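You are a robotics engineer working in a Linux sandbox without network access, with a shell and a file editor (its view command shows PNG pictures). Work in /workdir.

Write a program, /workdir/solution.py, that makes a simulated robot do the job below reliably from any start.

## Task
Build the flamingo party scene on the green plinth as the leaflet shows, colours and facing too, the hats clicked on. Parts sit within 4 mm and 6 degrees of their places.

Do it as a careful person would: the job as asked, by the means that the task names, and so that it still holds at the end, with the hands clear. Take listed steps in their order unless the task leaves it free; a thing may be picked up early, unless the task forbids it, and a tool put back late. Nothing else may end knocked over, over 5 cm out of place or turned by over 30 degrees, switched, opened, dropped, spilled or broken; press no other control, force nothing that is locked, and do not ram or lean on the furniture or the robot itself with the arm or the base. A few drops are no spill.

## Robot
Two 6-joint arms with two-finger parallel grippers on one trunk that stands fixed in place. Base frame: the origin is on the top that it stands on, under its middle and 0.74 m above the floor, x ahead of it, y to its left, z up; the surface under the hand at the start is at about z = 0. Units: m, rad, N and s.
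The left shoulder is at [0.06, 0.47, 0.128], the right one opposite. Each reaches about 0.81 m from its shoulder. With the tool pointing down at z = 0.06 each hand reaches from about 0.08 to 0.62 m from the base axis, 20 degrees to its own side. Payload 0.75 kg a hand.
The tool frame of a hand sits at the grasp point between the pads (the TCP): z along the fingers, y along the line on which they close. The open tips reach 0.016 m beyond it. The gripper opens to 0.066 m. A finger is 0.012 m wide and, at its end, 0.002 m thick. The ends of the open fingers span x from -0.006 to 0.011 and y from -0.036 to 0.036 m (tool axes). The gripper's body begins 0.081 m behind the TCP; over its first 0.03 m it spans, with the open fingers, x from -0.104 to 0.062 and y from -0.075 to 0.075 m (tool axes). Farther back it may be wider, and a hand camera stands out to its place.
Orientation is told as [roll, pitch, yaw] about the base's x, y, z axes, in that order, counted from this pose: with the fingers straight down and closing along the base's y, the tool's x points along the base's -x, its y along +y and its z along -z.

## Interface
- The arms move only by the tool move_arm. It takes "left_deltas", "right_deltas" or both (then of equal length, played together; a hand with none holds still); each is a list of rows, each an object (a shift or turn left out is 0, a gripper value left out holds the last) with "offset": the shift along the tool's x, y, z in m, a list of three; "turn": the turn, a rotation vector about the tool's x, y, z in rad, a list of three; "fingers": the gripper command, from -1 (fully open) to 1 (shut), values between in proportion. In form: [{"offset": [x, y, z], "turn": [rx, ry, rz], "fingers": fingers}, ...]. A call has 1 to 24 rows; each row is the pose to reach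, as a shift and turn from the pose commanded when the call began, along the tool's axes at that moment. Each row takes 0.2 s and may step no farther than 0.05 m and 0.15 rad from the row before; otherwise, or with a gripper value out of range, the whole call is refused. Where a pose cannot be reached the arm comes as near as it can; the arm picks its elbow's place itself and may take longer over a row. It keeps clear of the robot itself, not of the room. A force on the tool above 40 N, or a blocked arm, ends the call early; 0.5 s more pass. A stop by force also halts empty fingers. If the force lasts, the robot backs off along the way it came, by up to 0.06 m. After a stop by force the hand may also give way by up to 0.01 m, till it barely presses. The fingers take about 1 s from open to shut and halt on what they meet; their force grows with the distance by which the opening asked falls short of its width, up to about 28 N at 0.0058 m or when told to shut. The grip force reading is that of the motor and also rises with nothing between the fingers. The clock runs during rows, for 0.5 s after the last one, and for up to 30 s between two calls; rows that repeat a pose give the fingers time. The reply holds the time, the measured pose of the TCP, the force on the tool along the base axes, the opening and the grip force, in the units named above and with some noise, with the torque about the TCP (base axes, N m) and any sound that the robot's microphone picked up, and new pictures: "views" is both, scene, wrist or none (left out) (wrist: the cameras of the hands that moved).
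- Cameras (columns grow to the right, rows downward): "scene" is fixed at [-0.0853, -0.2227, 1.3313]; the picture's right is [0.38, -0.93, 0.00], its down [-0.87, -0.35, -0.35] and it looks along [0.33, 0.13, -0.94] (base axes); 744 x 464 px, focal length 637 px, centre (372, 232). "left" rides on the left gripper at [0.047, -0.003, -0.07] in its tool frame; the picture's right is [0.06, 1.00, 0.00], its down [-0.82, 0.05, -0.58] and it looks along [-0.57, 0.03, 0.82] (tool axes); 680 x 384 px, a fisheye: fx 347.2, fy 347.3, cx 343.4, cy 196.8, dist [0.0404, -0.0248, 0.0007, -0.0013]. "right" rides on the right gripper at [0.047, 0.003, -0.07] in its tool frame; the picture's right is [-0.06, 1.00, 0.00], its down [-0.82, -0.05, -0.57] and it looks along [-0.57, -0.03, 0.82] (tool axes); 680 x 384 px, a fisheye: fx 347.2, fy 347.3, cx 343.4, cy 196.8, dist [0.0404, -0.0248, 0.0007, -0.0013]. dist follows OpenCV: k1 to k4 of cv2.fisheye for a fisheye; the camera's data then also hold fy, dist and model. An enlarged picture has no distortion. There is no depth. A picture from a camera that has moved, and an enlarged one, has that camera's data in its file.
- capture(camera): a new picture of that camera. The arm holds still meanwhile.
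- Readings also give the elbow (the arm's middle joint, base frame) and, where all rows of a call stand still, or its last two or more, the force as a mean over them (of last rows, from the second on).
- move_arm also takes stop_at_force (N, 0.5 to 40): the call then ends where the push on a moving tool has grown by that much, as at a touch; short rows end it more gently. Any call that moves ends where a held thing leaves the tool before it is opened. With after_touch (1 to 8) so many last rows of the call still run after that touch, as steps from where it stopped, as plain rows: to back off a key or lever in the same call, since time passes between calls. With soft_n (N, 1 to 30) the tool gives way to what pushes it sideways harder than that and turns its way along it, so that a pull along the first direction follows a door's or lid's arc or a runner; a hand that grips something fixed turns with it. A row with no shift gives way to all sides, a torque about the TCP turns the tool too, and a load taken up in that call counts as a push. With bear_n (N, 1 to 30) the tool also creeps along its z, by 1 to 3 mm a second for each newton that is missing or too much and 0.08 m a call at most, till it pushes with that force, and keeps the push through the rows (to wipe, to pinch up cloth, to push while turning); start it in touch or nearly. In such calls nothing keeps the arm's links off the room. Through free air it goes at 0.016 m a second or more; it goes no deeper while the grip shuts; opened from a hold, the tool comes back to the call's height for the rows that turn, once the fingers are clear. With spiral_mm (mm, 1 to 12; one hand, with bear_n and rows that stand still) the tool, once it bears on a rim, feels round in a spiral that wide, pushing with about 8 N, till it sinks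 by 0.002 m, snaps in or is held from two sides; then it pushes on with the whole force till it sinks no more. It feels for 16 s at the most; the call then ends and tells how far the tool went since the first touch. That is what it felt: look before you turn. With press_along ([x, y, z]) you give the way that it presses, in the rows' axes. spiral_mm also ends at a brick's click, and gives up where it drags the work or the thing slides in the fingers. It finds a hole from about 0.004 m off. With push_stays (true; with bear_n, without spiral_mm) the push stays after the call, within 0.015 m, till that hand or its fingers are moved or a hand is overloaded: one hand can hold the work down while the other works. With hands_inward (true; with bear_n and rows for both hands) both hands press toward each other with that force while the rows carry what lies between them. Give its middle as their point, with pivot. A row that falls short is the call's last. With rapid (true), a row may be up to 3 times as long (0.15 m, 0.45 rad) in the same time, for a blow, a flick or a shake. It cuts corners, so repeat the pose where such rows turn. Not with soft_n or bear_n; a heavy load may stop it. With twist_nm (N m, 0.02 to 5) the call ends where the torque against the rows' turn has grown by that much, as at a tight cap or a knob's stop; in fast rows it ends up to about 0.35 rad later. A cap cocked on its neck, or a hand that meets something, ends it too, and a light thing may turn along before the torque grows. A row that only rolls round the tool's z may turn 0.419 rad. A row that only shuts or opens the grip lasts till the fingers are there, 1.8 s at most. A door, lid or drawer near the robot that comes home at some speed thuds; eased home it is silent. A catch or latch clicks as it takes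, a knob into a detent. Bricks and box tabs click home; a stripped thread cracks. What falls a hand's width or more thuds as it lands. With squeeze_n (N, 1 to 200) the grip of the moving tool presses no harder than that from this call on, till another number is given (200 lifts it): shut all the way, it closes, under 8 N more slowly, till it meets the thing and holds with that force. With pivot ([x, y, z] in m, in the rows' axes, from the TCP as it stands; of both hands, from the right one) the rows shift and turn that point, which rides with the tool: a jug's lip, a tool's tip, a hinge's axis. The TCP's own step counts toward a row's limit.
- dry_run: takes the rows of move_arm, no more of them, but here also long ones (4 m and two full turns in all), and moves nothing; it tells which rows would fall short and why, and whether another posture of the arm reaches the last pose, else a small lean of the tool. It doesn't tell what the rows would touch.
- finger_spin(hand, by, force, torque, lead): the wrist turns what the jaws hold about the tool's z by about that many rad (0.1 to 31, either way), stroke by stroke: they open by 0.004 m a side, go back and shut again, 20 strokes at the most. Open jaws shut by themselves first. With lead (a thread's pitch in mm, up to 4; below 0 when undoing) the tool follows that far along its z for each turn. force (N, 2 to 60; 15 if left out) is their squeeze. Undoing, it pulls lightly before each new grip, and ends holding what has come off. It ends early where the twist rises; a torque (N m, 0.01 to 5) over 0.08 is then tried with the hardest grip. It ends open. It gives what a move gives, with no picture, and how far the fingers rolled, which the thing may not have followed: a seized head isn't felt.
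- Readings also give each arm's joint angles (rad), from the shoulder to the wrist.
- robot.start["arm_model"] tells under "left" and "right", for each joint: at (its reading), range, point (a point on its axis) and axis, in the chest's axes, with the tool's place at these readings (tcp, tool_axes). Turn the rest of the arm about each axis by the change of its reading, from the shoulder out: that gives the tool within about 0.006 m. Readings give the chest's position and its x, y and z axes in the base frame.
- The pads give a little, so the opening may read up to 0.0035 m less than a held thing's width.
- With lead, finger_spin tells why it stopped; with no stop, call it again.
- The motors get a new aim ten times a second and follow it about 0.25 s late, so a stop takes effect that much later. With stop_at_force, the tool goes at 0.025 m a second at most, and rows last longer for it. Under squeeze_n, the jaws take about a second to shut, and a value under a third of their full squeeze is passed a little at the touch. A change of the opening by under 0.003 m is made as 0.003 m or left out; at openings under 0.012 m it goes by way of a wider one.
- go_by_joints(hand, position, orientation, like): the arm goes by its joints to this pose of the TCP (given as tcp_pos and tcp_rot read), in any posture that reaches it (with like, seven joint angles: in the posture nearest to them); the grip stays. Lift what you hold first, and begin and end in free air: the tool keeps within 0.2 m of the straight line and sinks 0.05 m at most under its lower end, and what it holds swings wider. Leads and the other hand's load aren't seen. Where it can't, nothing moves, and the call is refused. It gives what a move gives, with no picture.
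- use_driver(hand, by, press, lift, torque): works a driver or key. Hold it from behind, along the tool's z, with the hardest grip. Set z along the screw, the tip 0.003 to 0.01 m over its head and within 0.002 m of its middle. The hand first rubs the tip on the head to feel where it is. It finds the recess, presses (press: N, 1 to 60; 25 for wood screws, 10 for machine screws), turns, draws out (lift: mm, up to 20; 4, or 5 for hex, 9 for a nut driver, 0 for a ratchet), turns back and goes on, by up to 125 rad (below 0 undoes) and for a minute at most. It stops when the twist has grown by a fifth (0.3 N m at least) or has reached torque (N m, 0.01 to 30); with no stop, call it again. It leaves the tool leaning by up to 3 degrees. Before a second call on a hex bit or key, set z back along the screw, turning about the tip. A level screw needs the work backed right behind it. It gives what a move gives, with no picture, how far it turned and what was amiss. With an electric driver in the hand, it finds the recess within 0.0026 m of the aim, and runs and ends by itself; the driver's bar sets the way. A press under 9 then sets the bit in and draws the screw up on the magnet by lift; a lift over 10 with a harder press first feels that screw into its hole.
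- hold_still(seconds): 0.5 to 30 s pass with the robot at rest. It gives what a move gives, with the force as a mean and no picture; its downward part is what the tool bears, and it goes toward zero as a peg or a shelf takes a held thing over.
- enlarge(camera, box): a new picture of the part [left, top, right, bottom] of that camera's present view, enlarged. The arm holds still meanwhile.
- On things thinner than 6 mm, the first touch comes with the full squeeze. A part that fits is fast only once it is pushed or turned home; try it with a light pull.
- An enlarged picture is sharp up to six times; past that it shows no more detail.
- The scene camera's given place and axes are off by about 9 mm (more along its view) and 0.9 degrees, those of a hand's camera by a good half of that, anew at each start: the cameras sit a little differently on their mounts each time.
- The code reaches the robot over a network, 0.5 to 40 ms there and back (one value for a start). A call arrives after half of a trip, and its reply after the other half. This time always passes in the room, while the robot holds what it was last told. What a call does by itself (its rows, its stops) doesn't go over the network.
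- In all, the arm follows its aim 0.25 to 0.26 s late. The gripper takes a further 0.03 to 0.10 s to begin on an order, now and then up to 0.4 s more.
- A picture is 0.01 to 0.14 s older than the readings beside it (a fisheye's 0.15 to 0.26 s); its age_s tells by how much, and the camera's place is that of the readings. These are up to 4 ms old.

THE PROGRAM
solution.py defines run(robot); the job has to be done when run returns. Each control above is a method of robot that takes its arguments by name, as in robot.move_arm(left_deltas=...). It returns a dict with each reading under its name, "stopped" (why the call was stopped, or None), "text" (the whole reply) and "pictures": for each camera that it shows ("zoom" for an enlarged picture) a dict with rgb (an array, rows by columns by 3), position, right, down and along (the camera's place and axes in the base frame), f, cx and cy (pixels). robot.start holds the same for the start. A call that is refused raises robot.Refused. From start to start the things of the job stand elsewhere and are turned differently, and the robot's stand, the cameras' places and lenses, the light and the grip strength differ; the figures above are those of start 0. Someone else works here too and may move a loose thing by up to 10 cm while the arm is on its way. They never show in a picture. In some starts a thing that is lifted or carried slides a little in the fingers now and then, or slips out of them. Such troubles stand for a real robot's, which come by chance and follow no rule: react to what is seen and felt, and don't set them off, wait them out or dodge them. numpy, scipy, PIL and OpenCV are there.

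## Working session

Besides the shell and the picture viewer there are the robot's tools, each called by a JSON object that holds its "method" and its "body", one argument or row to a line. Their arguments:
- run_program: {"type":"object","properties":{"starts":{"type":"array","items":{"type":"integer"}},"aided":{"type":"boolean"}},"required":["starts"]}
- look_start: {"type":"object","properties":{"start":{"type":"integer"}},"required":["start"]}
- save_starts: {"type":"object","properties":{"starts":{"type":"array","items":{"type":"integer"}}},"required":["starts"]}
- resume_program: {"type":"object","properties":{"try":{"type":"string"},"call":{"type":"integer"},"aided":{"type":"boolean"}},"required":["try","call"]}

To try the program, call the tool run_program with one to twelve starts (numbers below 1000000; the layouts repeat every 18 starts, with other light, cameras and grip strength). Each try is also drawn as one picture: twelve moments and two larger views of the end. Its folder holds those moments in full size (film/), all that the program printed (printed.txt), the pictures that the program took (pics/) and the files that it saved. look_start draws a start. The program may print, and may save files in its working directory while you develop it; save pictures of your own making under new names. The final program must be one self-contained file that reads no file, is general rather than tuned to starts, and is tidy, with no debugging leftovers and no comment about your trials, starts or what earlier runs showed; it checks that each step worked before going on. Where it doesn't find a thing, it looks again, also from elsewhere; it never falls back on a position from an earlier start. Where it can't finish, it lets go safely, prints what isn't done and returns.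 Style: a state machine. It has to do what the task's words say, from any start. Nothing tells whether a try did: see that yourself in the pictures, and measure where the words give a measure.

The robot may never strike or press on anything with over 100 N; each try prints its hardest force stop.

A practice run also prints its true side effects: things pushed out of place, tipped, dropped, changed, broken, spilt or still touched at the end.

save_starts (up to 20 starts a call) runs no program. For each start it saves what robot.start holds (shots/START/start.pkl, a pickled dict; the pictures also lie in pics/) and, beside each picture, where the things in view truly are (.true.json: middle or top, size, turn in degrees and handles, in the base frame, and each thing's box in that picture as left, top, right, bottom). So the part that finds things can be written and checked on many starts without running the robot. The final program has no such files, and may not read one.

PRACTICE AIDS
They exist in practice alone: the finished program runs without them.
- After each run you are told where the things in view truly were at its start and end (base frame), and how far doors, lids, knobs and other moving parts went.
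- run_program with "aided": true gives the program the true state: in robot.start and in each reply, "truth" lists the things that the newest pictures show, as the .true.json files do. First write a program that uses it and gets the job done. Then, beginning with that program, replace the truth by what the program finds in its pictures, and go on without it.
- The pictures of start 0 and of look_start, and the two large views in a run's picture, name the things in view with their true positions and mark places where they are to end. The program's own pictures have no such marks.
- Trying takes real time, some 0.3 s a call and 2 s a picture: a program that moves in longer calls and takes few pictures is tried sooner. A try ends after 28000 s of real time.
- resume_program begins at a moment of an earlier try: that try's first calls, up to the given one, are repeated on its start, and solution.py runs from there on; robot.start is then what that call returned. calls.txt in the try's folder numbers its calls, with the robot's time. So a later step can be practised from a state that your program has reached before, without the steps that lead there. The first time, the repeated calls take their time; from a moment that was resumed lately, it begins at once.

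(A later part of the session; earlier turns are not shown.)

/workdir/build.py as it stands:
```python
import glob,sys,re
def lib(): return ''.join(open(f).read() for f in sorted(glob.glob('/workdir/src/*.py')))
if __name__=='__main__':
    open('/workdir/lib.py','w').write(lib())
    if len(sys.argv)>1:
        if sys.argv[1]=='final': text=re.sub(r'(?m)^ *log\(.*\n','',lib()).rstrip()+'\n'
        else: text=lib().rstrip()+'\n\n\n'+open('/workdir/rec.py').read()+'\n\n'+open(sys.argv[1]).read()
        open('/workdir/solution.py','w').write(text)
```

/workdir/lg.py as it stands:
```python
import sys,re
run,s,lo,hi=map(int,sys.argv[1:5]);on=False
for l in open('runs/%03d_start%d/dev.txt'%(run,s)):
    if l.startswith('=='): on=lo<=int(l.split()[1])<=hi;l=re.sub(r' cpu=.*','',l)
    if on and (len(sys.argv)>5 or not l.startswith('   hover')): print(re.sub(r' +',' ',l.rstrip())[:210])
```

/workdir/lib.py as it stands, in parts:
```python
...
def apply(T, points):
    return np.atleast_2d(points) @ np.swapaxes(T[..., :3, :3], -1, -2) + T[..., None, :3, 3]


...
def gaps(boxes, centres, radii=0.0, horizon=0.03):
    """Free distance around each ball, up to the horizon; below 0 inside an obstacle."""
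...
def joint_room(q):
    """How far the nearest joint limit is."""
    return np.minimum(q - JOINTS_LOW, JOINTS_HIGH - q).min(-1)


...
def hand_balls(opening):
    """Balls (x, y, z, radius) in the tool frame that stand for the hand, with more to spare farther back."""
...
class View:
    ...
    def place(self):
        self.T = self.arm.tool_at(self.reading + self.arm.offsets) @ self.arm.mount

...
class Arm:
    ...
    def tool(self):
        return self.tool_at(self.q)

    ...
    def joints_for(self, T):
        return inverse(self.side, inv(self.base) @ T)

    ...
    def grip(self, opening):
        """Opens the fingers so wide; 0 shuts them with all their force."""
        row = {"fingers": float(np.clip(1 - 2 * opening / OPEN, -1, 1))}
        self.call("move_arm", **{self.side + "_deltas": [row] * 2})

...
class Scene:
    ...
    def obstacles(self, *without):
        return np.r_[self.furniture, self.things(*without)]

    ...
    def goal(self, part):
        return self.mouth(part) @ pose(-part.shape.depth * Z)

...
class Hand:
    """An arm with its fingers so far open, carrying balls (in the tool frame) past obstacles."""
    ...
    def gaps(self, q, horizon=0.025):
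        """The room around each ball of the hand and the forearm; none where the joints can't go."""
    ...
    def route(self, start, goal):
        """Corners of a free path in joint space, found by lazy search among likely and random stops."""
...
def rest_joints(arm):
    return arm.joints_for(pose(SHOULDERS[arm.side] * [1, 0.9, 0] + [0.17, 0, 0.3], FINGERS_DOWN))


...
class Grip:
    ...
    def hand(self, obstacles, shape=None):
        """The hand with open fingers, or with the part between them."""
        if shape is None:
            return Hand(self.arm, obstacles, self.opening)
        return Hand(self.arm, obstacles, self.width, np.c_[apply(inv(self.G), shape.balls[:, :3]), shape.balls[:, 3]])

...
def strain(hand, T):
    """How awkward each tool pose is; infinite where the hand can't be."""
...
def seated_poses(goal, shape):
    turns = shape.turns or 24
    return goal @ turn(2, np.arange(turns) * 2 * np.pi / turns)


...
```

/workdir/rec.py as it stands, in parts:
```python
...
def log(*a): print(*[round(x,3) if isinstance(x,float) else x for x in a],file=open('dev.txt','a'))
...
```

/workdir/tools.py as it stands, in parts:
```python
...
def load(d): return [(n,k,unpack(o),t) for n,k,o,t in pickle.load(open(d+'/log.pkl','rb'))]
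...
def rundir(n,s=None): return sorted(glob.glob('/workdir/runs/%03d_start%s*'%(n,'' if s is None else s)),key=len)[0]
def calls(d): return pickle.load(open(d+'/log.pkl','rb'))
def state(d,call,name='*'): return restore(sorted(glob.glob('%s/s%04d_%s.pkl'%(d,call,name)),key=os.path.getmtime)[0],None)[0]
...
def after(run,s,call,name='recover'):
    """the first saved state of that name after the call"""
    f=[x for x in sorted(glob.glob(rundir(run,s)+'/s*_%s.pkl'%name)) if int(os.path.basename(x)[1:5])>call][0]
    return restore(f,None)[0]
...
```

```bash
cd /workdir && cat src/a_geometry.py src/b_kinematics.py; cat rec.py exp/full.py
```

```text
import copy
import functools
import itertools
import re
from dataclasses import dataclass

import cv2
import numpy as np
from scipy import ndimage
from scipy.linalg import block_diag
from scipy.optimize import least_squares
from scipy.sparse.csgraph import dijkstra
from scipy.spatial.transform import Rotation

MM = 1e-3
DEG = np.pi / 180
X, Y, Z = np.eye(3)
inv = np.linalg.inv
norm = np.linalg.norm


class Setback(Exception):
    """A step did not work out. The message says why, the weight how much patience that costs."""

    def __init__(self, message, weight=1.0):
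        super().__init__(message)
        self.weight = weight


# ---------------------------------------------------------------- geometry
# A pose is a 4x4 matrix. Most helpers also take stacks of poses or points.

def pose(position=(0, 0, 0), axes=np.eye(3)):
    position, axes = np.asarray(position, float), np.asarray(axes, float)
    T = np.zeros(np.broadcast_shapes(position.shape[:-1], axes.shape[:-2]) + (4, 4))
    T[..., :3, :3], T[..., :3, 3], T[..., 3, 3] = axes, position, 1
    return T


def turn(axis, angle):
    """The pose turned by angle about axis 0, 1 or 2."""
    T = pose(np.zeros(np.shape(angle) + (3,)))
    i, j = (axis + 1) % 3, (axis + 2) % 3
    T[..., i, i] = T[..., j, j] = np.cos(angle)
    T[..., j, i], T[..., i, j] = np.sin(angle), -np.sin(angle)
    return T


def from_twist(twist):
    """The pose given by a shift and a rotation vector."""
    return pose(twist[..., :3], Rotation.from_rotvec(twist[..., 3:]).as_matrix())


def to_twist(T):
    return np.concatenate([T[..., :3, 3], Rotation.from_matrix(T[..., :3, :3]).as_rotvec()], -1)


def apply(T, points):
    return np.atleast_2d(points) @ np.swapaxes(T[..., :3, :3], -1, -2) + T[..., None, :3, 3]


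def shifted(T, shift):
    return pose(shift) @ T


def unit(v):
    return v / (norm(v, axis=-1, keepdims=True) + 1e-12)


def frame(z, x_hint=X):
    """Axes with the given z, and with x as near to the hint as can be."""
    z = unit(np.asarray(z, float))
    y = unit(np.cross(z, np.asarray(x_hint) + [1e-7, 2e-7, 3e-7]))
    return np.stack([np.cross(y, z), y, z], -1)


def heading(azimuth, elevation=0.0):
    azimuth, elevation = np.broadcast_arrays(azimuth, elevation)
    return np.stack([np.cos(elevation) * np.cos(azimuth),
                     np.cos(elevation) * np.sin(azimuth), np.sin(elevation)], -1)


def off_line(points, a, b):
    """How far the points are from the straight stretch between a and b."""
    along = np.sum((points - a) * (b - a), -1, keepdims=True) / np.sum((b - a) ** 2, -1, keepdims=True)
    return norm(points - a - along.clip(0, 1) * (b - a), axis=-1)


def combinations(*choices):
    """Every combination of the choices, as one flat array for each of them."""
    return [a.ravel() for a in np.meshgrid(*choices, indexing="ij")]


# An obstacle is a rounded box, kept as one row: centre, axes, half sizes, radius.

def box(T, half, radius=0.0):
    return np.r_[T[:3, 3], T[:3, :3].ravel(), half, radius][None]


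def capsule(a, b, radius):
    a, b = np.asarray(a, float), np.asarray(b, float)
    return box(pose((a + b) / 2, frame(b - a + 1e-6 * Z)), (0, 0, norm(b - a) / 2), radius)


def moved(T, boxes):
    axes = T[:3, :3] @ boxes[:, 3:12].reshape(-1, 3, 3)
    return np.c_[apply(T, boxes[:, :3]), axes.reshape(-1, 9), boxes[:, 12:]]


def near(boxes, points, margin):
    """The obstacles that may come within the margin of the points."""
    extent = (np.abs(boxes[:, 3:12].reshape(-1, 3, 3)) @ boxes[:, 12:15, None])[..., 0] + boxes[:, 15:] + margin
    return boxes[((boxes[:, :3] + extent > points.min(0)) & (boxes[:, :3] - extent < points.max(0))).all(1)]


def gaps(boxes, centres, radii=0.0, horizon=0.03):
    """Free distance around each ball, up to the horizon; below 0 inside an obstacle."""
    flat = centres.reshape(-1, 3).astype("f4")
    radii = np.broadcast_to(radii, centres.shape[:-1]).ravel().astype("f4")
    free = np.full(len(flat), horizon, "f4")
    reach = radii + horizon
    for row in near(boxes, flat, reach.max()).astype("f4") if len(flat) else ():
        local = np.abs(row[3:12].reshape(3, 3).T @ (flat - row[:3]).T) - row[12:15, None]
        depth = local.max(0)
        close = np.flatnonzero(depth < reach + row[15])
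        if len(close):
            distance = norm(np.maximum(local[:, close], 0), axis=0) + np.minimum(depth[close], 0)
            free[close] = np.minimum(free[close], distance - row[15] - radii[close])
    return free.reshape(centres.shape[:-1])


def hidden(boxes, eyes, points):
    """Whether an obstacle stands between each eye and its point."""
    eyes, points = np.broadcast_arrays(eyes, points)
    start, end = eyes.reshape(-1, 3), points.reshape(-1, 3)
    blocked = np.zeros(len(start), bool)
    if len(start):
        boxes = near(boxes, np.r_[start, end], 0.0)
        axes, outer = boxes[:, 3:12].reshape(-1, 3, 3), (boxes[:, 12:15] + boxes[:, 15:])[:, None]
        a, d = (start - boxes[:, None, :3]) @ axes, (end - start) @ axes + 1e-12
        middle, spread = -a / d, outer / np.abs(d)
        enter, leave = (middle - spread).max(2).clip(0), (middle + spread).min(2).clip(None, 1)
        b, r = np.nonzero(enter < leave)
        t = np.linspace(enter[b, r], leave[b, r], 7)[1:-1, :, None]
        outside = norm(np.maximum(np.abs(a[b, r] + t * d[b, r]) - boxes[b, 12:15], 0), axis=-1)
        blocked[r[outside.min(0) <= boxes[b, 15]]] = True
    return blocked.reshape(points.shape[:-1])


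# -------------------------------------------------------------- kinematics
# Joints: waist, shoulder, elbow, forearm roll, wrist pitch, wrist roll.

SHOULDERS = {"left": np.array([0.06, 0.47, 0.128]), "right": np.array([0.06, -0.47, 0.128])}
UPPER_ARM, UPPER_BEND = np.hypot(0.3, 0.05955), np.arctan2(0.05955, 0.3)
FOREARM, HAND = 0.3, 0.1997
JOINTS_LOW = np.array([-2.9, -1.7, 0.45, -2.95, 0.25, -2.95])
JOINTS_HIGH = np.array([2.9, 1.16, 3.0, 2.95, 2.13, 2.95])
STIFFNESS = np.array([180, 220, 370, 59, 90, 10])      # N m per rad that a joint is off its aim
SHOULDER = np.eye(6)[1]
FINGERS_DOWN = np.diag([-1.0, 1.0, -1.0])
OPEN = 0.066


def forward(side, q):
    """Elbow point, wrist point and tool pose for the joint angles."""
    q = np.moveaxis(np.asarray(q), -1, 0)
    waist = pose(SHOULDERS[side]) @ turn(2, q[0])
    elbow = waist @ turn(1, q[1] + UPPER_BEND) @ pose(UPPER_ARM * Z)
    wrist = elbow @ turn(1, q[2] - UPPER_BEND) @ pose(FOREARM * Z)
    tool = wrist @ turn(2, q[3]) @ turn(1, q[4]) @ turn(2, q[5]) @ pose(HAND * Z)
    return elbow[..., :3, 3], wrist[..., :3, 3], tool


def inverse(side, T):
    """Joint angles for the tool pose; out of reach, the elbow comes out beyond its limits."""
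    w = T[..., :3, 3] - HAND * T[..., :3, 2] - SHOULDERS[side]
    waist = np.arctan2(w[..., 1], w[..., 0])
    cosine = (np.sum(w * w, -1) - UPPER_ARM ** 2 - FOREARM ** 2) / (2 * UPPER_ARM * FOREARM)
    bend = np.arccos(np.clip(cosine, -1, 1))
    lean = (np.arctan2(np.hypot(w[..., 0], w[..., 1]), w[..., 2])
            - np.arctan2(FOREARM * np.sin(bend), UPPER_ARM + FOREARM * np.cos(bend)))
    M = turn(1, -lean - bend) @ turn(2, -waist) @ T
    return np.stack([waist, lean - UPPER_BEND, bend + UPPER_BEND,
                     np.arctan2(M[..., 1, 2], M[..., 0, 2]), np.arccos(np.clip(M[..., 2, 2], -1, 1)),
                     np.arctan2(M[..., 2, 1], -M[..., 2, 0])], -1)


def joint_room(q):
    """How far the nearest joint limit is."""
    return np.minimum(q - JOINTS_LOW, JOINTS_HIGH - q).min(-1)


def friction_lag(side, q, way):
    """How far a joint's aim lies beyond it after a move forward (way 1) or back (-1); 0 gives the middle."""
    _, wrist, tool = forward(side, q)
    reach = norm((0.6 * wrist + 0.4 * tool[..., :3, 3] - SHOULDERS[side])[..., :2], axis=-1)
    forth = (np.array([3.0, 6.0, 1.2, 4.5, 3.0, 4.5]) - np.multiply.outer(reach, 21 * SHOULDER)) / 1000
    back = -(np.array([3.0, 1.3, 13.5, 3.2, 4.2, 4.2]) + np.multiply.outer(reach, 86 * SHOULDER)) / 1000
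    return (forth + back) / 2 + way * (forth - back) / 2


def rates(function, q):
    """How the function's values change with each joint."""
    values = function(q + 1e-6 * np.eye(7, 6, -1))
    return (values[1:] - values[0]).T / 1e-6


def read_joints(reply, side):
    """The joint angles, sharpened by the TCP's position, which is read more finely."""
    q = np.delete(reply[side + "_joint angles"], 2) * ([-1, 1, 1, -1, 1, -1] if side == "left" else 1)
    miss = reply[side + "_tcp_pos"] - forward(side, q)[2][:3, 3]
    return q + np.linalg.pinv(rates(lambda angles: forward(side, angles)[2][:, :3, 3], q), 0.02) @ miss


# One finger, slice by slice: distance behind the TCP, its two edges along x, thickness (mm).
FINGER = np.array([[-16, -2.5, 8.5, 2], [0, -12, 12, 8], [22, -26, 17, 16], [33, -34, 25, 20],
                   [46, -34, 25, 25], [78, -34, 24, 25]]) * MM
# The rest of the hand as boxes in the tool frame: centre, half sizes, rounding (mm).
HAND_BODY = np.array([[-7, 0, -92, 29, 76, 14, 0], [47, 0, -81, 8, 8, 8, 8],
                      [-84, 0, -117, 24, 20, 16, 8], [-35, 0, -125, 30, 20, 15, 0],
                      [0, 0, -170, 0, 0, 40, 42]]) * MM
FINGER_BALLS = 66       # so many of the hand's balls, the first ones, are the fingers


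def finger_slice(behind):
    return [np.interp(behind, FINGER[:, 0], FINGER[:, k]) for k in (1, 2, 3)]


@functools.cache
def hand_balls(opening):
    """Balls (x, y, z, radius) in the tool frame that stand for the hand, with more to spare farther back."""
    balls = []
    for behind in np.array([-15, -12, -8, -3, 3, 10, 18, 27, 38, 52, 68]) * MM:
        low, high, thickness = finger_slice(behind)
        r = thickness / 2 + 0.025 * (behind + 0.015)
        for x, sign in itertools.product(np.linspace(low + thickness / 2, high - thickness / 2, 3), (-1, 1)):
            balls.append((x, sign * (opening / 2 + r), -behind, r))
    body = [(x, y, -91, 21) for x in (-22, 10) for y in np.linspace(-62, 62, 7)]
    body += [(47, 0, -81, 23)] + [(x, y, z, 23) for x, z in ((-98, -110), (-72, -126), (-76, -112)) for y in (-14, 14)]
    body += [(-45, 0, -120, 32), (0, 0, -135, 46), (0, 0, -170, 48), (0, 0, -205, 48)]
    return np.r_[balls, np.array(body) * MM]


def finger_boxes(opening):
    """The fingers as obstacles, in the tool frame."""
    boxes, ends = [], np.array([-16, -8, 0, 10, 22, 46, 78]) * MM
    for (a, b), sign in itertools.product(zip(ends, ends[1:]), (-1, 1)):
        low, high, thickness = finger_slice(0.3 * a + 0.7 * b)
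        centre = ((low + high) / 2, sign * (opening + thickness) / 2, -(a + b) / 2)
        boxes.append(box(pose(centre), ((high - low) / 2, thickness / 2, (b - a) / 2)))
    return np.vstack(boxes)


def hand_boxes(opening):
    return np.vstack([finger_boxes(opening)] + [box(pose(row[:3]), row[3:6], row[6]) for row in HAND_BODY])


import pickle, time, traceback, copy, os
LOG=[];CALLS=[0]
def pack(o):
    o=dict(o)
    if 'pictures' in o: o['pictures']={c:{**p,'rgb':np.zeros(0)} for c,p in o['pictures'].items()}
    return o
class Rec:
    def __init__(s,r): s.r=r; s.start=r.start; s.Refused=r.Refused; s.tag=''
    def __getattr__(s,n):
        def f(**kw):
            CALLS[0]+=1
            o=getattr(s.r,n)(**kw); LOG.append((n,kw,pack(o),s.tag)); s.t=o.get('t',s.__dict__.get('t',0)); return o
        return f
def log(*a): print(*[round(x,3) if isinstance(x,float) else x for x in a],file=open('dev.txt','a'))
class Pk(pickle.Pickler):
    def persistent_id(s,o):
        if isinstance(o,Rec): return ('robot',)
        if isinstance(o,type) and globals().get(o.__name__) is o and o.__module__==Rec.__module__: return ('class',o.__name__)
    def reducer_override(s,o):
        if type(o).__module__==Rec.__module__ and not isinstance(o,type):
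            d=dict(o.__dict__)
            if isinstance(o,View):
                d['lens']={**d['lens'],'rgb':cv2.imencode('.jpg',np.ascontiguousarray(d['lens']['rgb'],'u1'),[1,97])[1]};del d['rgb'],d['paints']
            if isinstance(o,Arm): d['reply']=pack(d['reply']);d['lens']={**d['lens'],'rgb':np.zeros(d['lens']['rgb'].shape[:2]+(0,))}
            return object.__new__,(type(o),),d
        return NotImplemented
def save(o,f):
    with open(f,'wb') as h: Pk(h).dump(o)
def restore(f,robot):
    class U(pickle.Unpickler):
        def persistent_load(s,p): return robot if p[0]=='robot' else globals()[p[1]]
    job,name,calls=U(open(f,'rb')).load()
    for v in job.views: v.lens['rgb']=cv2.imdecode(v.lens['rgb'],1);v.develop()
    for p,n in zip(job.scene.parts,kit()): p.shape,p.seat,p.colour=n.shape,n.seat,n.colour
    CALLS[0]=calls
    return job,name
def step(job,state,robot):
    """runs one state, logging and saving"""
    robot.tag=state.__name__;t=time.process_time()
    if job.scene is not None: save((job,state.__name__,CALLS[0]),'s%04d_%s.pkl'%(CALLS[0],state.__name__))
    log('==',CALLS[0],state.__name__,job.part,'t=%.0f cpu=%.0f'%(robot.__dict__.get('t',0),t))
    return state()
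def run(robot):
    np.set_printoptions(precision=2,suppress=True,linewidth=200)
    try: main(Rec(robot))
    except Exception: log(traceback.format_exc()); print(traceback.format_exc()[-600:])
    finally: pickle.dump(LOG,open('log.pkl','wb'))
RESUME=None
def main(robot):
    if RESUME: job,name=restore(RESUME,robot);state=getattr(job,name);[a.read(robot.start) for a in job.arms]
    else: job=Job(robot);state=job.survey
    while state:
        try: state=step(job,state,robot)
        except Setback as s:
            log('!! SETBACK',s);state=job.after(s)
        except (ValueError, IndexError, cv2.error) as e:
            log('!! SETBACK EXC',repr(e),traceback.format_exc());state=job.after(Setback(f"a reckoning failed: {e}"))
        if job.setbacks>25 and state and not job.finishing: state=job.finish
    if job.scene: save((job,'choose',CALLS[0]),'s%04d_end.pkl'%CALLS[0]);log('END setbacks %.1f'%job.setbacks)
    job.report()
```

```bash
cd /workdir && export OMP_NUM_THREADS=1 OPENBLAS_NUM_THREADS=1 && cat > t.py <<'E'
from tools import *
for s,c,c0 in ((25,337,331),(32,284,278)):
    d=rundir(26,s)
    j0=state(d,c0,'approach');j=state(d,c,'put_down')
    print('planned G',1000*j0.grip.G[:3,3],j0.grip.G[:3,2],'real',1000*j.grip.G[:3,3],j.grip.G[:3,2])
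    print('place',1000*j.place[:3,3],j.place[:3,2])
    for jj in (j0,j):
        g=jj.grip;obs=jj.scene.obstacles(jj.part)
        h=g.hand(obs);q=g.arm.joints_for(jj.place@g.G);r=h.gaps(q)
        print(' room',1000*r.min(),r.argmin(),q,strain(h,jj.place@g.G))
        print(' tip z',1000*apply(jj.place@g.G,hand_balls(round(g.opening,3))[:6,:3])[:,2])
E
python3 t.py
```

```text
planned G [-8.05 -1.29 64.43] [ 0.99 -0.11 -0.09] real [-6.15 -2.53 65.25] [ 0.99 -0.11 -0.09]
place [ 129.35 -253.93    2.53] [0.49 0.86 0.12]
 room 1.35176966432482 4 [ 1.21  0.01  2.32 -0.02  0.77  1.23] 1.559962058409952
 tip z [2.7  3.76 2.62 3.67 2.54 3.59]
 room -0.5454089259728789 4 [ 1.21  0.02  2.31 -0.03  0.76  1.23] inf
 tip z [0.83 1.81 0.74 1.72 0.64 1.62]
planned G [-8.37  0.   62.11] [0.94 0.   0.34] real [-7.66 -0.4  61.97] [0.94 0.   0.34]
place [  66.28 -151.02    2.59] [0.86 0.5  0.12]
 room 0.5023513222113252 4 [ 1.63  0.13  2.26 -0.72  0.66  1.67] 1.8620564653760774
 tip z [5.97 5.97 3.83 3.83 1.69 1.69]
 room -0.2642761683091521 4 [ 1.63  0.13  2.26 -0.72  0.65  1.68] inf
 tip z [5.21 5.3  3.07 3.15 0.92 1.01]
```

```bash
cd /workdir && export OMP_NUM_THREADS=1 OPENBLAS_NUM_THREADS=1 && python3 lg.py 26 20 385 406 | head -30; cat > t.py <<'E'
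from tools import *
d=rundir(26,20)
j=state(d,406,'carry');g=j.grip
print(g.arm.side,1000*g.G[:3,3],g.G[:3,:3])
j0=after(26,20,390,'carry');print(1000*j0.grip.G[:3,3],j0.grip.G[:3,:3])
obs=j.scene.obstacles(j.part);P=seated_poses(j.scene.goal(j.part),j.part.shape)
for gg in (j0.grip,g):
  for op in (gg.opening,gg.width):
    h=Hand(gg.arm,obs,op);q=gg.arm.joints_for(P@gg.G);r=h.gaps(q);print(op,q,joint_room(q),1000*r.min(),r.argmin())
d=rundir(26,24)
j=state(d,358,'locate');part=j.part;scene=j.scene
for a in j.arms: print(a.side,a.q,rest_joints(a),a.tool[:3,3],a.opening)
for a in j.arms:
    h=Hand(a,scene.obstacles(),a.opening);r=h.gaps(a.q);print(1000*r.min(),r.argmin(),h.route(a.q,rest_joints(a)))
E
python3 t.py; python3 lg.py 26 24 340 358 | head -40
```

```text
== 385 choose pink flamingo t=714
== 385 locate orange flamingo t=714
found orange flamingo 0.845 [426.34 157.76 64.72] [-0. -0. 1.]
== 393 plan orange flamingo t=732
grip left [-0. 4.94 78.42] [-0. -0.5 -0.87] 11.0 6.416 False
== 393 approach orange flamingo t=732
approach 0.879 0.919 [ 0.88 -0.68 -0.23]
== 397 grasp orange flamingo t=740
grasp error [ -0.96 0.24 0.26 0.65 -3.84 -17.23]
width 0.003 28.8
== 400 carry orange flamingo t=745
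== 402 measure orange flamingo t=754
in hand [ -0.77 -6.17 0.14 -69.89 17.27 -12.43] 0.883 0 plinth [313.74 -40.07] 11.442
!! SETBACK the orange flamingo has moved in the fingers
== 406 recover orange flamingo t=762
== 406 carry orange flamingo t=762
!! SETBACK there is no room to bring the orange flamingo to its seat
left [-0.98 15.63 91.18] [[ 0.02 -1.    0.02]
 [-0.9  -0.03 -0.43]
 [ 0.43 -0.01 -0.9 ]]
[ 0.05 15.79 90.01] [[ 0.02 -1.    0.  ]
 [-0.87 -0.01 -0.5 ]
 [ 0.5   0.01 -0.87]]
0.011 [[-1.02  0.58  1.24 -0.34  0.9  -2.46]] [0.49] 0.9446637704968452 48
0.004 [[-1.02  0.58  1.24 -0.34  0.9  -2.46]] [0.49] -2.5403061881661415 48
0.011 [[-1.04  0.6   1.17 -0.25  0.98 -2.55]] [0.4] -0.8205417543649673 48
0.004 [[-1.04  0.6   1.17 -0.25  0.98 -2.55]] [0.4] -4.206279292702675 48
left [-0.79  0.62  1.15 -0.44  1.63  2.19] [-0.27 -0.57  1.85  0.    1.86 -0.27] [0.33 0.08 0.1 ] 0.066
right [ 1.45  0.5   1.69 -1.64  0.86  2.1 ] [ 0.26 -0.58  1.84  0.    1.86  0.27] [0.27 0.06 0.12] 0.0281
16.65297895669937 1 [array([-0.27, -0.57,  1.85,  0.  ,  1.86, -0.27])]
10.17451286315918 90 None
== 340 carry orange short balloon t=634
== 342 measure orange short balloon t=642
in hand [ 2.69 -1.43 1.78 -2.39 3.86 -0. ] 0.897 0 plinth [308.87 -44.83] 3.034
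== 346 insert orange short balloon t=651
 touch [ 0.76 -0.04 1.37] [-0.11 -0.63 -3.33] [-1.3, -4.2, 1.9]
 push 9.1 0.0 [ -1.26 -0.45 -11.02 0.46 12.62 -2.87] [0.7, -3.9, 4.1] []
 push 14.0 1 [ 0.46 0.19 -12.76 4.6 0.31 -1.77] [0.4, 0.4, 6.0] []
== 354 release orange short balloon t=663
sits orange short balloon 0.667 [ 0.17 -0.33 0.24 -22.88 8.83 0.08]
== 358 choose orange short balloon t=667
== 358 locate purple short balloon t=667
!! SETBACK the right arm found no free path
== 358 recover purple short balloon t=667
== 358 choose purple short balloon t=667
== 358 locate purple short balloon t=667
!! SETBACK the right arm found no free path
== 358 recover purple short balloon t=667
== 358 choose purple short balloon t=667
== 358 locate purple short balloon t=667
!! SETBACK the right arm found no free path
== 358 recover purple short balloon t=667
== 358 choose purple short balloon t=667
== 358 locate purple short balloon t=667
!! SETBACK the right arm found no free path
== 358 recover purple short balloon t=667
== 358 choose purple short balloon t=667
== 358 locate purple short balloon t=667
!! SETBACK the right arm found no free path
== 358 recover purple short balloon t=667
== 358 choose purple short balloon t=667
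== 358 locate purple short balloon t=667
!! SETBACK the right arm found no free path
== 358 recover purple short balloon t=667
== 358 choose purple short balloon t=667
== 358 locate purple short balloon t=667
!! SETBACK the right arm found no free path
== 358 recover purple short balloon t=667
== 358 choose purple short balloon t=667
== 358 locate purple short balloon t=667
!! SETBACK the right arm found no free path
```

```bash
cd /workdir && export OMP_NUM_THREADS=1 OPENBLAS_NUM_THREADS=1 && python3 lg.py 26 18 365 520 | cut -c1-170; cat > t.py <<'E'
from tools import *
d=rundir(26,18);L=calls(d);last={}
for i,(n,k,o,t) in enumerate(L,1):
    for th in o.get('truth',[]):
        if 'flamingo' in th['name'] or 'hat' in th['name']:
            key=th['name'];v=(tuple(th['centre']),th.get('tilt'),th.get('yaw'))
            if i>360 and last.get(key)!=v: print(i,t,th)
            last[key]=v
E
python3 t.py | cut -c1-220 | head -40
```

```text
== 368 plan purple short balloon t=713
grip right [ 6.93 -0. 58.5 ] [ 0.87 -0. -0.5 ] 27.5 3.32 False
== 368 approach purple short balloon t=713
approach 0.832 0.928 [-0.34 -0.77 -0.34]
== 371 grasp purple short balloon t=719
grasp error [-1.15 0.09 -0.19 -2.27 -1.76 5.92]
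width 0.019 33.1
== 374 carry purple short balloon t=724
== 376 measure purple short balloon t=732
in hand [ 2.24 0.46 -0.46 5.43 12.5 -0.05] 0.842 0 plinth [311.37 -43.75] 11.003
== 380 insert purple short balloon t=739
 touch [-0.31 -0.07 -3.95] [-0.84 -0.42 -3.47] [-1.3, -5.5, 3.9]
 push 9.1 0.0 [-0.82 0.09 -9.35 2.87 0.38 0.82] [1.9, 0.5, 4.2] []
 push 14.0 1 [ -0.79 0.36 -13.19 2.98 0.92 0.31] [-1.0, 0.5, 7.3] []
== 386 release purple short balloon t=747
sits purple short balloon 0.794 [-0.15 2.04 1.07 34.85 41.29 -0.1 ]
== 390 choose purple short balloon t=751
== 390 locate pink flamingo t=751
found pink flamingo 0.864 [423.78 234.24 70.84] [ 0. -0. 1.]
== 398 plan pink flamingo t=772
grip left [ 0. 2.5 56.64] [ 0. 0.64 -0.77] 11.0 3.947 False
== 398 approach pink flamingo t=772
approach 0.93 0.939 [ 0.58 0.23 -0.37]
== 402 grasp pink flamingo t=781
grasp error [ 1.07 -0.54 -0.22 -2.43 3.59 -2.68]
width 0.003 32.4
== 405 carry pink flamingo t=786
== 406 measure pink flamingo t=791
in hand [ 1.09 0.29 -0.57 10.96 5.97 1.86] 0.863 0 plinth [310.4 -42.95] 11.295
== 410 insert pink flamingo t=800
 touch [ 0.03 0.32 -0.49] [ 0.34 -0.15 -2.83] [0.2, 1.3, 3.0]
 push 9.1 0.0 [ 0.29 -0.5 -9.38 -4.14 7.97 -5. ] [1.3, -2.5, 4.4] []
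 push 14.0 1 [ 0.25 -0.67 -13.78 1.01 6.32 -2.55] [-0.4, -1.6, 4.0] []
== 416 release pink flamingo t=809
sits pink flamingo 0.841 [ 0.05 -0.39 0.33 -3.71 -3.49 -6.98]
== 420 choose pink flamingo t=813
== 420 locate orange flamingo t=813
found orange flamingo 0.83 [424.44 153.92 65.12] [-0. -0. 1.]
== 428 plan orange flamingo t=832
grip left [-0. 6.99 77.46] [-0. -0.34 -0.94] 11.0 5.946 False
== 428 approach orange flamingo t=832
approach 0.712 0.891 [ 0.06 -0.31 -0.2 ]
== 431 grasp orange flamingo t=836
grasp error [-0.04 0.81 0.64 -0.6 -0.23 -6.42]
width 0.003 32.7
== 434 carry orange flamingo t=841
== 436 measure orange flamingo t=850
in hand [ -0.19 1.4 -0.5 0.48 10.39 -13.31] 0.926 0 plinth [310.34 -43.38] 10.095
== 440 insert orange flamingo t=862
 touch [ 0.16 -0.08 -1.18] [ 0.04 0.14 -2.12] [2.0, -3.2, 3.8]
 touch [ 0.16 -0.08 -1.18] [-0.53 1.89 -8.86] [-8.6, 16.3, -3.6]
 push 9.1 0.0 [ -0.6 3.19 -10.17 2.09 -3.75 -7.32] [9.5, -21.0, 2.3] []
 push 14.0 1 [ 0.2 3.24 -14.19 -2.02 -3.56 3.6 ] [5.5, -9.5, 11.9] []
== 447 release orange flamingo t=871
sits orange flamingo 0.883 [ 0.17 -0.74 0.93 -2.59 1.85 0.63]
== 451 choose orange flamingo t=876
== 451 locate yellow hat t=876
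found yellow hat 0.756 [283.2 116.07 14.14] [ 0.04 -0.97 -0.23]
== 458 plan yellow hat t=894
grip left [4.43 0. 5.78] [0.98 0. 0.17] 23.0 5.619 False
== 458 approach yellow hat t=894
approach 0.85 0.845 [0.26 0.08 0.3 ]
== 461 grasp yellow hat t=899
grasp error [ 0.64 0.14 -0.14 -1.83 -1.61 -2.46]
width 0.014 33.3
== 464 carry yellow hat t=904
== 466 measure yellow hat t=911
bearer 0.679 [-0.87 0.2 0.38 -0.38 3.11 4.72] [ 0.25 0.18 0.13 -0.23 -0.19 -0.12]
in hand [ -0.3 -0.45 1.11 -11.6 -4.02 -0.01] 0.862 0 plinth [309.97 -42.98] 10.709
== 470 insert yellow hat t=919
 touch [ 0.43 -0.1 -4.63] [ 0.5 -0.7 -2.66] [-3.3, 4.7, 3.6]
 push 2.656 3 [-0.41 -1.36 -7.42 -3.93 10.2 0.36] [3.2, -2.5, 5.0] []
 push 7.421 6 [ 0. -2.26 -8.71 9.41 8.18 2.4 ] [-2.2, -1.0, 10.5] ['heard: snap']
== 476 release yellow hat t=928
sits yellow hat 0.875 [ 1.46 -2.67 -0.23 32.71 -7.85 -0.3 ]
== 480 choose yellow hat t=932
== 480 locate teal hat t=932
found teal hat 0.44 [155.67 146.64 7.76] [ 0.14 0.97 -0.22]
== 488 plan teal hat t=952
grip left [ 2.95 -0. 4.48] [ 0.98 -0. -0.17] 23.0 5.564 False
== 488 approach teal hat t=952
approach 0.648 0.595 [ 0.36 -0.37 -0.04]
== 492 grasp teal hat t=961
grasp error [ 0.71 -0.91 -0.7 0.87 2.88 2.45]
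width 0.014 32.8
== 495 carry teal hat t=966
== 497 measure teal hat t=974
bearer 0.847 [ 0.46 -1.28 -0.24 -0.97 -2.76 -0.85] [ 0.06 -0.05 0.02 -0.05 0.02 -0.02]
in hand [ -0.12 1.86 -0.21 -11.89 -0.35 0.07] 0.759 0 plinth [310.19 -42.37] 10.595
== 501 insert teal hat t=982
 touch [-0.11 0.47 1.92] [ 0.13 0.48 -3.29] [0.5, 1.3, 3.0]
 push 3.293 3 [ 0.14 1.06 -8.8 8.68 3.69 -0.47] [0.0, -7.5, 5.0] ['heard: snap']
== 506 release teal hat t=989
sits teal hat 0.621 [-0.48 0.06 -0.4 1.77 -9. -0.01]
== 510 choose teal hat t=994
== 510 locate purple tall balloon t=994
found purple tall balloon 0.729 [ 423.46 -347.59 110.23] [-0.05 -0.05 1. ]
== 519 plan purple tall balloon t=1014
grip right [ 4.6 4.6 90.24] [ 0.35 0.35 -0.87] 27.5 1.698 False
== 519 approach purple tall balloon t=1014
approach 0.688 0.819 [-0.29 0.22 0. ]
361 locate {'name': 'flamingo figure', 'centre': [0.427, 0.23, 0.067], 'size': [0.058, 0.004, 0.118], 'yaw': -90.0, 'tilt': 0, 'foot_top_z': [0.008, 0.126]}
361 locate {'name': 'flamingo figure', 'centre': [0.427, 0.15, 0.061], 'size': [0.051, 0.004, 0.106], 'yaw': -90.0, 'tilt': 0, 'foot_top_z': [0.008, 0.114]}
362 locate {'name': 'flamingo figure', 'centre': [0.427, 0.23, 0.067], 'size': [0.058, 0.004, 0.118], 'yaw': -90.0, 'tilt': 0, 'foot_top_z': [0.008, 0.126]}
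362 locate {'name': 'flamingo figure', 'centre': [0.427, 0.15, 0.061], 'size': [0.051, 0.004, 0.106], 'yaw': -90.0, 'tilt': 0, 'foot_top_z': [0.008, 0.114]}
363 locate {'name': 'flamingo figure', 'centre': [0.427, 0.23, 0.067], 'size': [0.058, 0.004, 0.118], 'yaw': -90.0, 'tilt': 0, 'foot_top_z': [0.008, 0.126]}
363 locate {'name': 'flamingo figure', 'centre': [0.427, 0.15, 0.061], 'size': [0.051, 0.004, 0.106], 'yaw': -90.0, 'tilt': 0, 'foot_top_z': [0.008, 0.114]}
364 locate {'name': 'flamingo figure', 'centre': [0.427, 0.23, 0.067], 'size': [0.058, 0.004, 0.118], 'yaw': -90.0, 'tilt': 0, 'foot_top_z': [0.008, 0.126]}
364 locate {'name': 'flamingo figure', 'centre': [0.427, 0.15, 0.061], 'size': [0.051, 0.004, 0.106], 'yaw': -90.0, 'tilt': 0, 'foot_top_z': [0.008, 0.114]}
365 locate {'name': 'flamingo figure', 'centre': [0.427, 0.23, 0.067], 'size': [0.058, 0.004, 0.118], 'yaw': -90.0, 'tilt': 0, 'foot_top_z': [0.008, 0.126]}
365 locate {'name': 'flamingo figure', 'centre': [0.427, 0.15, 0.061], 'size': [0.051, 0.004, 0.106], 'yaw': -90.0, 'tilt': 0, 'foot_top_z': [0.008, 0.114]}
366 locate {'name': 'flamingo figure', 'centre': [0.427, 0.23, 0.067], 'size': [0.058, 0.004, 0.118], 'yaw': -90.0, 'tilt': 0, 'foot_top_z': [0.008, 0.126]}
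366 locate {'name': 'flamingo figure', 'centre': [0.427, 0.15, 0.061], 'size': [0.051, 0.004, 0.106], 'yaw': -90.0, 'tilt': 0, 'foot_top_z': [0.008, 0.114]}
367 locate {'name': 'flamingo figure', 'centre': [0.427, 0.23, 0.067], 'size': [0.058, 0.004, 0.118], 'yaw': -90.0, 'tilt': 0, 'foot_top_z': [0.008, 0.126]}
367 locate {'name': 'flamingo figure', 'centre': [0.427, 0.15, 0.061], 'size': [0.051, 0.004, 0.106], 'yaw': -90.0, 'tilt': 0, 'foot_top_z': [0.008, 0.114]}
368 locate {'name': 'flamingo figure', 'centre': [0.427, 0.23, 0.067], 'size': [0.058, 0.004, 0.118], 'yaw': -90.0, 'tilt': 0, 'foot_top_z': [0.008, 0.126]}
368 locate {'name': 'flamingo figure', 'centre': [0.427, 0.15, 0.061], 'size': [0.051, 0.004, 0.106], 'yaw': -90.0, 'tilt': 0, 'foot_top_z': [0.008, 0.114]}
369 approach {'name': 'flamingo figure', 'centre': [0.427, 0.23, 0.067], 'size': [0.058, 0.004, 0.118], 'yaw': -90.0, 'tilt': 0, 'foot_top_z': [0.008, 0.126]}
369 approach {'name': 'flamingo figure', 'centre': [0.427, 0.15, 0.061], 'size': [0.051, 0.004, 0.106], 'yaw': -90.0, 'tilt': 0, 'foot_top_z': [0.008, 0.114]}
370 approach {'name': 'flamingo figure', 'centre': [0.427, 0.23, 0.067], 'size': [0.058, 0.004, 0.118], 'yaw': -90.0, 'tilt': 0, 'foot_top_z': [0.008, 0.126]}
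370 approach {'name': 'flamingo figure', 'centre': [0.427, 0.15, 0.061], 'size': [0.051, 0.004, 0.106], 'yaw': -90.0, 'tilt': 0, 'foot_top_z': [0.008, 0.114]}
371 approach {'name': 'flamingo figure', 'centre': [0.427, 0.23, 0.067], 'size': [0.058, 0.004, 0.118], 'yaw': -90.0, 'tilt': 0, 'foot_top_z': [0.008, 0.126]}
371 approach {'name': 'flamingo figure', 'centre': [0.427, 0.15, 0.061], 'size': [0.051, 0.004, 0.106], 'yaw': -90.0, 'tilt': 0, 'foot_top_z': [0.008, 0.114]}
372 grasp {'name': 'flamingo figure', 'centre': [0.427, 0.23, 0.067], 'size': [0.058, 0.004, 0.118], 'yaw': -90.0, 'tilt': 0, 'foot_top_z': [0.008, 0.126]}
372 grasp {'name': 'flamingo figure', 'centre': [0.427, 0.15, 0.061], 'size': [0.051, 0.004, 0.106], 'yaw': -90.0, 'tilt': 0, 'foot_top_z': [0.008, 0.114]}
373 grasp {'name': 'flamingo figure', 'centre': [0.427, 0.23, 0.067], 'size': [0.058, 0.004, 0.118], 'yaw': -90.0, 'tilt': 0, 'foot_top_z': [0.008, 0.126]}
373 grasp {'name': 'flamingo figure', 'centre': [0.427, 0.15, 0.061], 'size': [0.051, 0.004, 0.106], 'yaw': -90.0, 'tilt': 0, 'foot_top_z': [0.008, 0.114]}
374 grasp {'name': 'flamingo figure', 'centre': [0.427, 0.23, 0.067], 'size': [0.058, 0.004, 0.118], 'yaw': -90.0, 'tilt': 0, 'foot_top_z': [0.008, 0.126]}
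374 grasp {'name': 'flamingo figure', 'centre': [0.427, 0.15, 0.061], 'size': [0.051, 0.004, 0.106], 'yaw': -90.0, 'tilt': 0, 'foot_top_z': [0.008, 0.114]}
375 carry {'name': 'flamingo figure', 'centre': [0.427, 0.23, 0.067], 'size': [0.058, 0.004, 0.118], 'yaw': -90.0, 'tilt': 0, 'foot_top_z': [0.008, 0.126]}
375 carry {'name': 'flamingo figure', 'centre': [0.427, 0.15, 0.061], 'size': [0.051, 0.004, 0.106], 'yaw': -90.0, 'tilt': 0, 'foot_top_z': [0.008, 0.114]}
376 carry {'name': 'flamingo figure', 'centre': [0.427, 0.23, 0.067], 'size': [0.058, 0.004, 0.118], 'yaw': -90.0, 'tilt': 0, 'foot_top_z': [0.008, 0.126]}
376 carry {'name': 'flamingo figure', 'centre': [0.427, 0.15, 0.061], 'size': [0.051, 0.004, 0.106], 'yaw': -90.0, 'tilt': 0, 'foot_top_z': [0.008, 0.114]}
377 measure {'name': 'flamingo figure', 'centre': [0.427, 0.23, 0.067], 'size': [0.058, 0.004, 0.118], 'yaw': -90.0, 'tilt': 0, 'foot_top_z': [0.008, 0.126]}
377 measure {'name': 'flamingo figure', 'centre': [0.427, 0.15, 0.061], 'size': [0.051, 0.004, 0.106], 'yaw': -90.0, 'tilt': 0, 'foot_top_z': [0.008, 0.114]}
378 measure {'name': 'flamingo figure', 'centre': [0.427, 0.23, 0.067], 'size': [0.058, 0.004, 0.118], 'yaw': -90.0, 'tilt': 0, 'foot_top_z': [0.008, 0.126]}
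378 measure {'name': 'flamingo figure', 'centre': [0.427, 0.15, 0.061], 'size': [0.051, 0.004, 0.106], 'yaw': -90.0, 'tilt': 0, 'foot_top_z': [0.008, 0.114]}
379 measure {'name': 'flamingo figure', 'centre': [0.427, 0.23, 0.067], 'size': [0.058, 0.004, 0.118], 'yaw': -90.0, 'tilt': 0, 'foot_top_z': [0.008, 0.126]}
379 measure {'name': 'flamingo figure', 'centre': [0.427, 0.15, 0.061], 'size': [0.051, 0.004, 0.106], 'yaw': -90.0, 'tilt': 0, 'foot_top_z': [0.008, 0.114]}
380 measure {'name': 'flamingo figure', 'centre': [0.427, 0.23, 0.067], 'size': [0.058, 0.004, 0.118], 'yaw': -90.0, 'tilt': 0, 'foot_top_z': [0.008, 0.126]}
380 measure {'name': 'flamingo figure', 'centre': [0.427, 0.15, 0.061], 'size': [0.051, 0.004, 0.106], 'yaw': -90.0, 'tilt': 0, 'foot_top_z': [0.008, 0.114]}Traceback (most recent call last):
  File "/workdir/t.py", line 7, in <module>
    if i>360 and last.get(key)!=v: print(i,t,th)
                                   ~~~~~^^^^^^^^
BrokenPipeError: [Errno 32] Broken pipe
```

```bash
cd /workdir && export OMP_NUM_THREADS=1 OPENBLAS_NUM_THREADS=1 && cat > tr.py <<'E'
import sys,pickle
run,s,word,lo=sys.argv[1:5]
L=pickle.load(open('runs/%03d_start%s/log.pkl'%(int(run),s),'rb'));seen=set()
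for i,(n,k,o,t) in enumerate(L,1):
    for th in o.get('truth',[]):
        v=(th['name'],tuple(th['centre']),th.get('tilt'),th.get('yaw'))
        if word in th['name'] and v not in seen and i>=int(lo): print(i,t,*v)
        seen.add(v)
E
python3 tr.py 26 18 flamingo 400; python3 lg.py 26 18 640 740 | cut -c1-150 | grep -v "^   *\(push\|touch\)" | head -70
```

```text
405 grasp flamingo figure (0.427, 0.244, 0.101) 1 -90.0
406 carry flamingo figure (0.323, -0.008, 0.095) 1 -90.0
407 measure flamingo figure (0.323, -0.007, 0.094) 1 -90.0
409 measure flamingo figure (0.323, -0.007, 0.092) 0 -90.0
411 insert flamingo figure (0.324, -0.009, 0.093) 1 -90.0
412 insert flamingo figure (0.324, -0.008, 0.089) 1 -90.0
413 insert flamingo figure (0.324, -0.01, 0.092) 1 -90.0
414 insert flamingo figure (0.323, -0.009, 0.082) 0 -90.0
415 insert flamingo figure (0.323, -0.009, 0.075) 0 -90.0
416 insert flamingo figure (0.323, -0.008, 0.071) 0 -90.0
418 release flamingo figure (0.324, -0.008, 0.071) 0 -90.0
434 grasp flamingo figure (0.427, 0.15, 0.092) 1 -91.0
435 carry flamingo figure (0.331, -0.014, 0.216) 9 137.0
436 carry flamingo figure (0.325, -0.076, 0.09) 1 90.0
437 measure flamingo figure (0.324, -0.076, 0.091) 1 90.0
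439 measure flamingo figure (0.324, -0.076, 0.093) 1 89.0
441 insert flamingo figure (0.324, -0.077, 0.084) 0 90.0
442 insert flamingo figure (0.324, -0.079, 0.083) 0 90.0
443 insert flamingo figure (0.324, -0.079, 0.085) 0 90.0
444 insert flamingo figure (0.324, -0.079, 0.077) 0 90.0
445 insert flamingo figure (0.324, -0.078, 0.07) 0 90.0
446 insert flamingo figure (0.323, -0.077, 0.069) 2 90.0
447 insert flamingo figure (0.324, -0.077, 0.066) 2 90.0
449 release flamingo figure (0.324, -0.079, 0.065) 0 90.0
475 insert flamingo figure (0.323, -0.008, 0.071) 1 -90.0
476 insert flamingo figure (0.323, -0.008, 0.07) 1 -90.0
506 insert flamingo figure (0.324, -0.078, 0.065) 1 90.0
507 release flamingo figure (0.324, -0.078, 0.065) 0 90.0
526 grasp flamingo figure (0.321, -0.009, 0.071) 1 -90.0
526 grasp flamingo figure (0.322, -0.079, 0.065) 0 90.0
540 release flamingo figure (0.321, -0.009, 0.071) 2 -90.0
596 insert flamingo figure (0.32, -0.009, 0.071) 2 -90.0
688 grasp flamingo figure (0.322, -0.01, 0.072) 0 -90.0
689 grasp flamingo figure (0.317, -0.007, 0.101) 0 -90.0
690 carry flamingo figure (0.324, -0.009, 0.091) 2 -90.0
691 measure flamingo figure (0.324, -0.008, 0.089) 2 -90.0
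693 measure flamingo figure (0.324, -0.008, 0.088) 2 -90.0
695 carry flamingo figure (0.324, -0.007, 0.093) 1 -90.0
696 measure flamingo figure (0.323, -0.006, 0.092) 1 -90.0
698 measure flamingo figure (0.323, -0.006, 0.091) 1 -90.0
700 find_plinth flamingo figure (0.316, -0.002, 0.12) 2 -90.0
701 find_plinth flamingo figure (0.316, -0.002, 0.122) 1 -90.0
702 find_plinth flamingo figure (0.193, 0.435, 0.252) 41 -67.0
703 find_plinth flamingo figure (0.192, 0.436, 0.252) 41 -67.0
707 carry flamingo figure (0.191, 0.436, 0.251) 41 -67.0
708 carry flamingo figure (0.352, 0.056, 0.035) 78 176.0
710 recover flamingo figure (0.352, 0.056, 0.035) 79 176.0
== 643 plan pale backdrop t=1254
grip left [ -0. -8.36 130.04] [-0. -0.64 -0.77] 11.0 1.834 False
== 643 approach pale backdrop t=1254
approach 0.898 0.93 [ 0.14 -0.03 0.19]
== 646 grasp pale backdrop t=1258
grasp error [ 2.56 -0.77 0.48 1.75 3.69 -0.7 ]
width 0.003 33.0
== 649 carry pale backdrop t=1264
== 650 measure pale backdrop t=1269
in hand [ -1.45 -1.25 -0.3 -10.54 1.19 10.45] 0.895 0 plinth [308.55 -44.37] 6.589
== 654 insert pale backdrop t=1276
 touch [ 0.26 -0.15 0.2 ] [ 0.26 0.93 -3.35] [-4.1, 5.5, 1.0]
 push 9.1 0.0 [ -0.8 0.86 -11.22 3.16 1.65 -1.41] [9.8, -15.0, 1.5] []
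 push 14.0 1 [ -0.33 0.52 -13.91 -0.87 -0.73 -2.16] [4.6, -4.9, 8.4] []
== 661 release pale backdrop t=1287
sits pale backdrop 0.916 [ -0.41 1.06 0.43 0.34 -25.94 -0.08]
== 665 choose pale backdrop t=1291
== 665 inspect None t=1291
inspect teal present 0.643 [ -0.5 -1.25 0.59 -29.37 19.66 1567.22]
inspect blue present 0.604 [ -0.47 -0.3 0.77 -4.01 2.38 1565.97]
inspect pink bunch 0.919 [-0.2 0.12 0.84 -8.15 2.56 -1.01]
inspect yellow bunch 0.877 [ 0.53 0.84 0.83 8.64 -7.74 6. ]
inspect purple bunch 0.869 [-0.02 0.09 0.91 -8.83 -7.48 -5.71]
inspect pink short balloon 0.746 [ 0.14 -0.31 1.17 -10.38 67.31 1831.51]
inspect yellow short balloon 0.782 [ -0.05 -0.12 0.95 -0.27 -0.13 -785.4 ]
inspect orange short balloon 0.768 [ -0.28 -0.66 0.85 -67.11 -20.52 -260.74]
inspect purple short balloon 0.899 [ -0.4 0.38 1.13 13.52 50.91 262.07]
inspect pink flamingo 0.822 [-0.24 -0.45 0.52 -1.65 39.24 -1.01]
inspect orange flamingo 0.841 [-0.07 0.14 0.37 -1.14 -0.89 2.37]
inspect yellow hat 0.838 [ 4.93 -0.57 -0.45 24.17 26.37 1308.81]
inspect teal hat 0.825 [-0.18 1.1 0.27 2.19 -3.06 0. ]
inspect purple tall balloon 0.854 [ -0.25 0.42 1.02 58.26 7.94 -261.82]
inspect yellow tall balloon 0.811 [ 0.71 -0.07 1.01 -74.43 -8.91 1569.1 ]
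inspect orange tall balloon 0.753 [ 0.69 0.01 1.02 57.11 -65.3 -6.06]
inspect pink tall balloon 0.735 [ -0.1 -0.53 0.88 -40.68 28. 523.04]
inspect pale backdrop 0.789 [ 0.36 0.38 0.34 0.18 -26.92 0.28]
== 678 choose None t=1317
== 678 locate yellow hat t=1317
found yellow hat 0.796 [316.9 -22.48 129.54] [-0.04 -0. 1. ]
== 683 plan yellow hat t=1330
grip left [ 4.45 -2.57 -1.13] [ 0.56 -0.32 -0.77] 23.0 3.614 False
== 683 approach yellow hat t=1330
approach 0.718 0.808 [ 0.09 -0.25 -0.25]
== 686 grasp yellow hat t=1336
grasp error [ 0.72 1.23 0.91 -0.54 0.21 -1.9 ]
width 0.015 33.1
== 689 carry yellow hat t=1342
== 690 measure yellow hat t=1343
bearer 0.0 [ 0. 0. -0. 0. 0. 0.] [0. 0. 0. 0. 0. 0.]
in hand [ 2.59 -0.42 -0.6 -12.51 13.21 0.95] 0.741 2 plinth [309.33 -43.61] 3.436
!! SETBACK the seat of the yellow hat was not seen from two sides
== 694 recover yellow hat t=1350
== 694 carry yellow hat t=1350
== 695 measure yellow hat t=1352
bearer 0.344 [ 3.89 2.78 0.14 -2.72 -44.62 83.15] [-0.5 -0.11 0.07 0.47 0.03 -0.07]
in hand [ 0.33 -0.71 1.53 17.45 15.69 0.01] 0.635 2 plinth [309.33 -43.61] 3.436
== 699 find_plinth yellow hat t=1358
!! SETBACK the plinth had to be looked for
== 706 recover yellow hat t=1374
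== 706 carry yellow hat t=1374
!! SETBACK the left arm was stopped: stopped in row 17 (left hand): the held thing left the tool; the commanded pose is now the measured one
== 708 recover yellow hat t=1382
!! SETBACK the yellow hat is not in the hand
== 708 recover yellow hat t=1382
== 712 choose yellow hat t=1387
== 712 locate yellow hat t=1387
!! SETBACK the yellow hat is not where it was
== 719 recover yellow hat t=1404
== 719 choose yellow hat t=1404
== 719 search yellow hat t=1404
```

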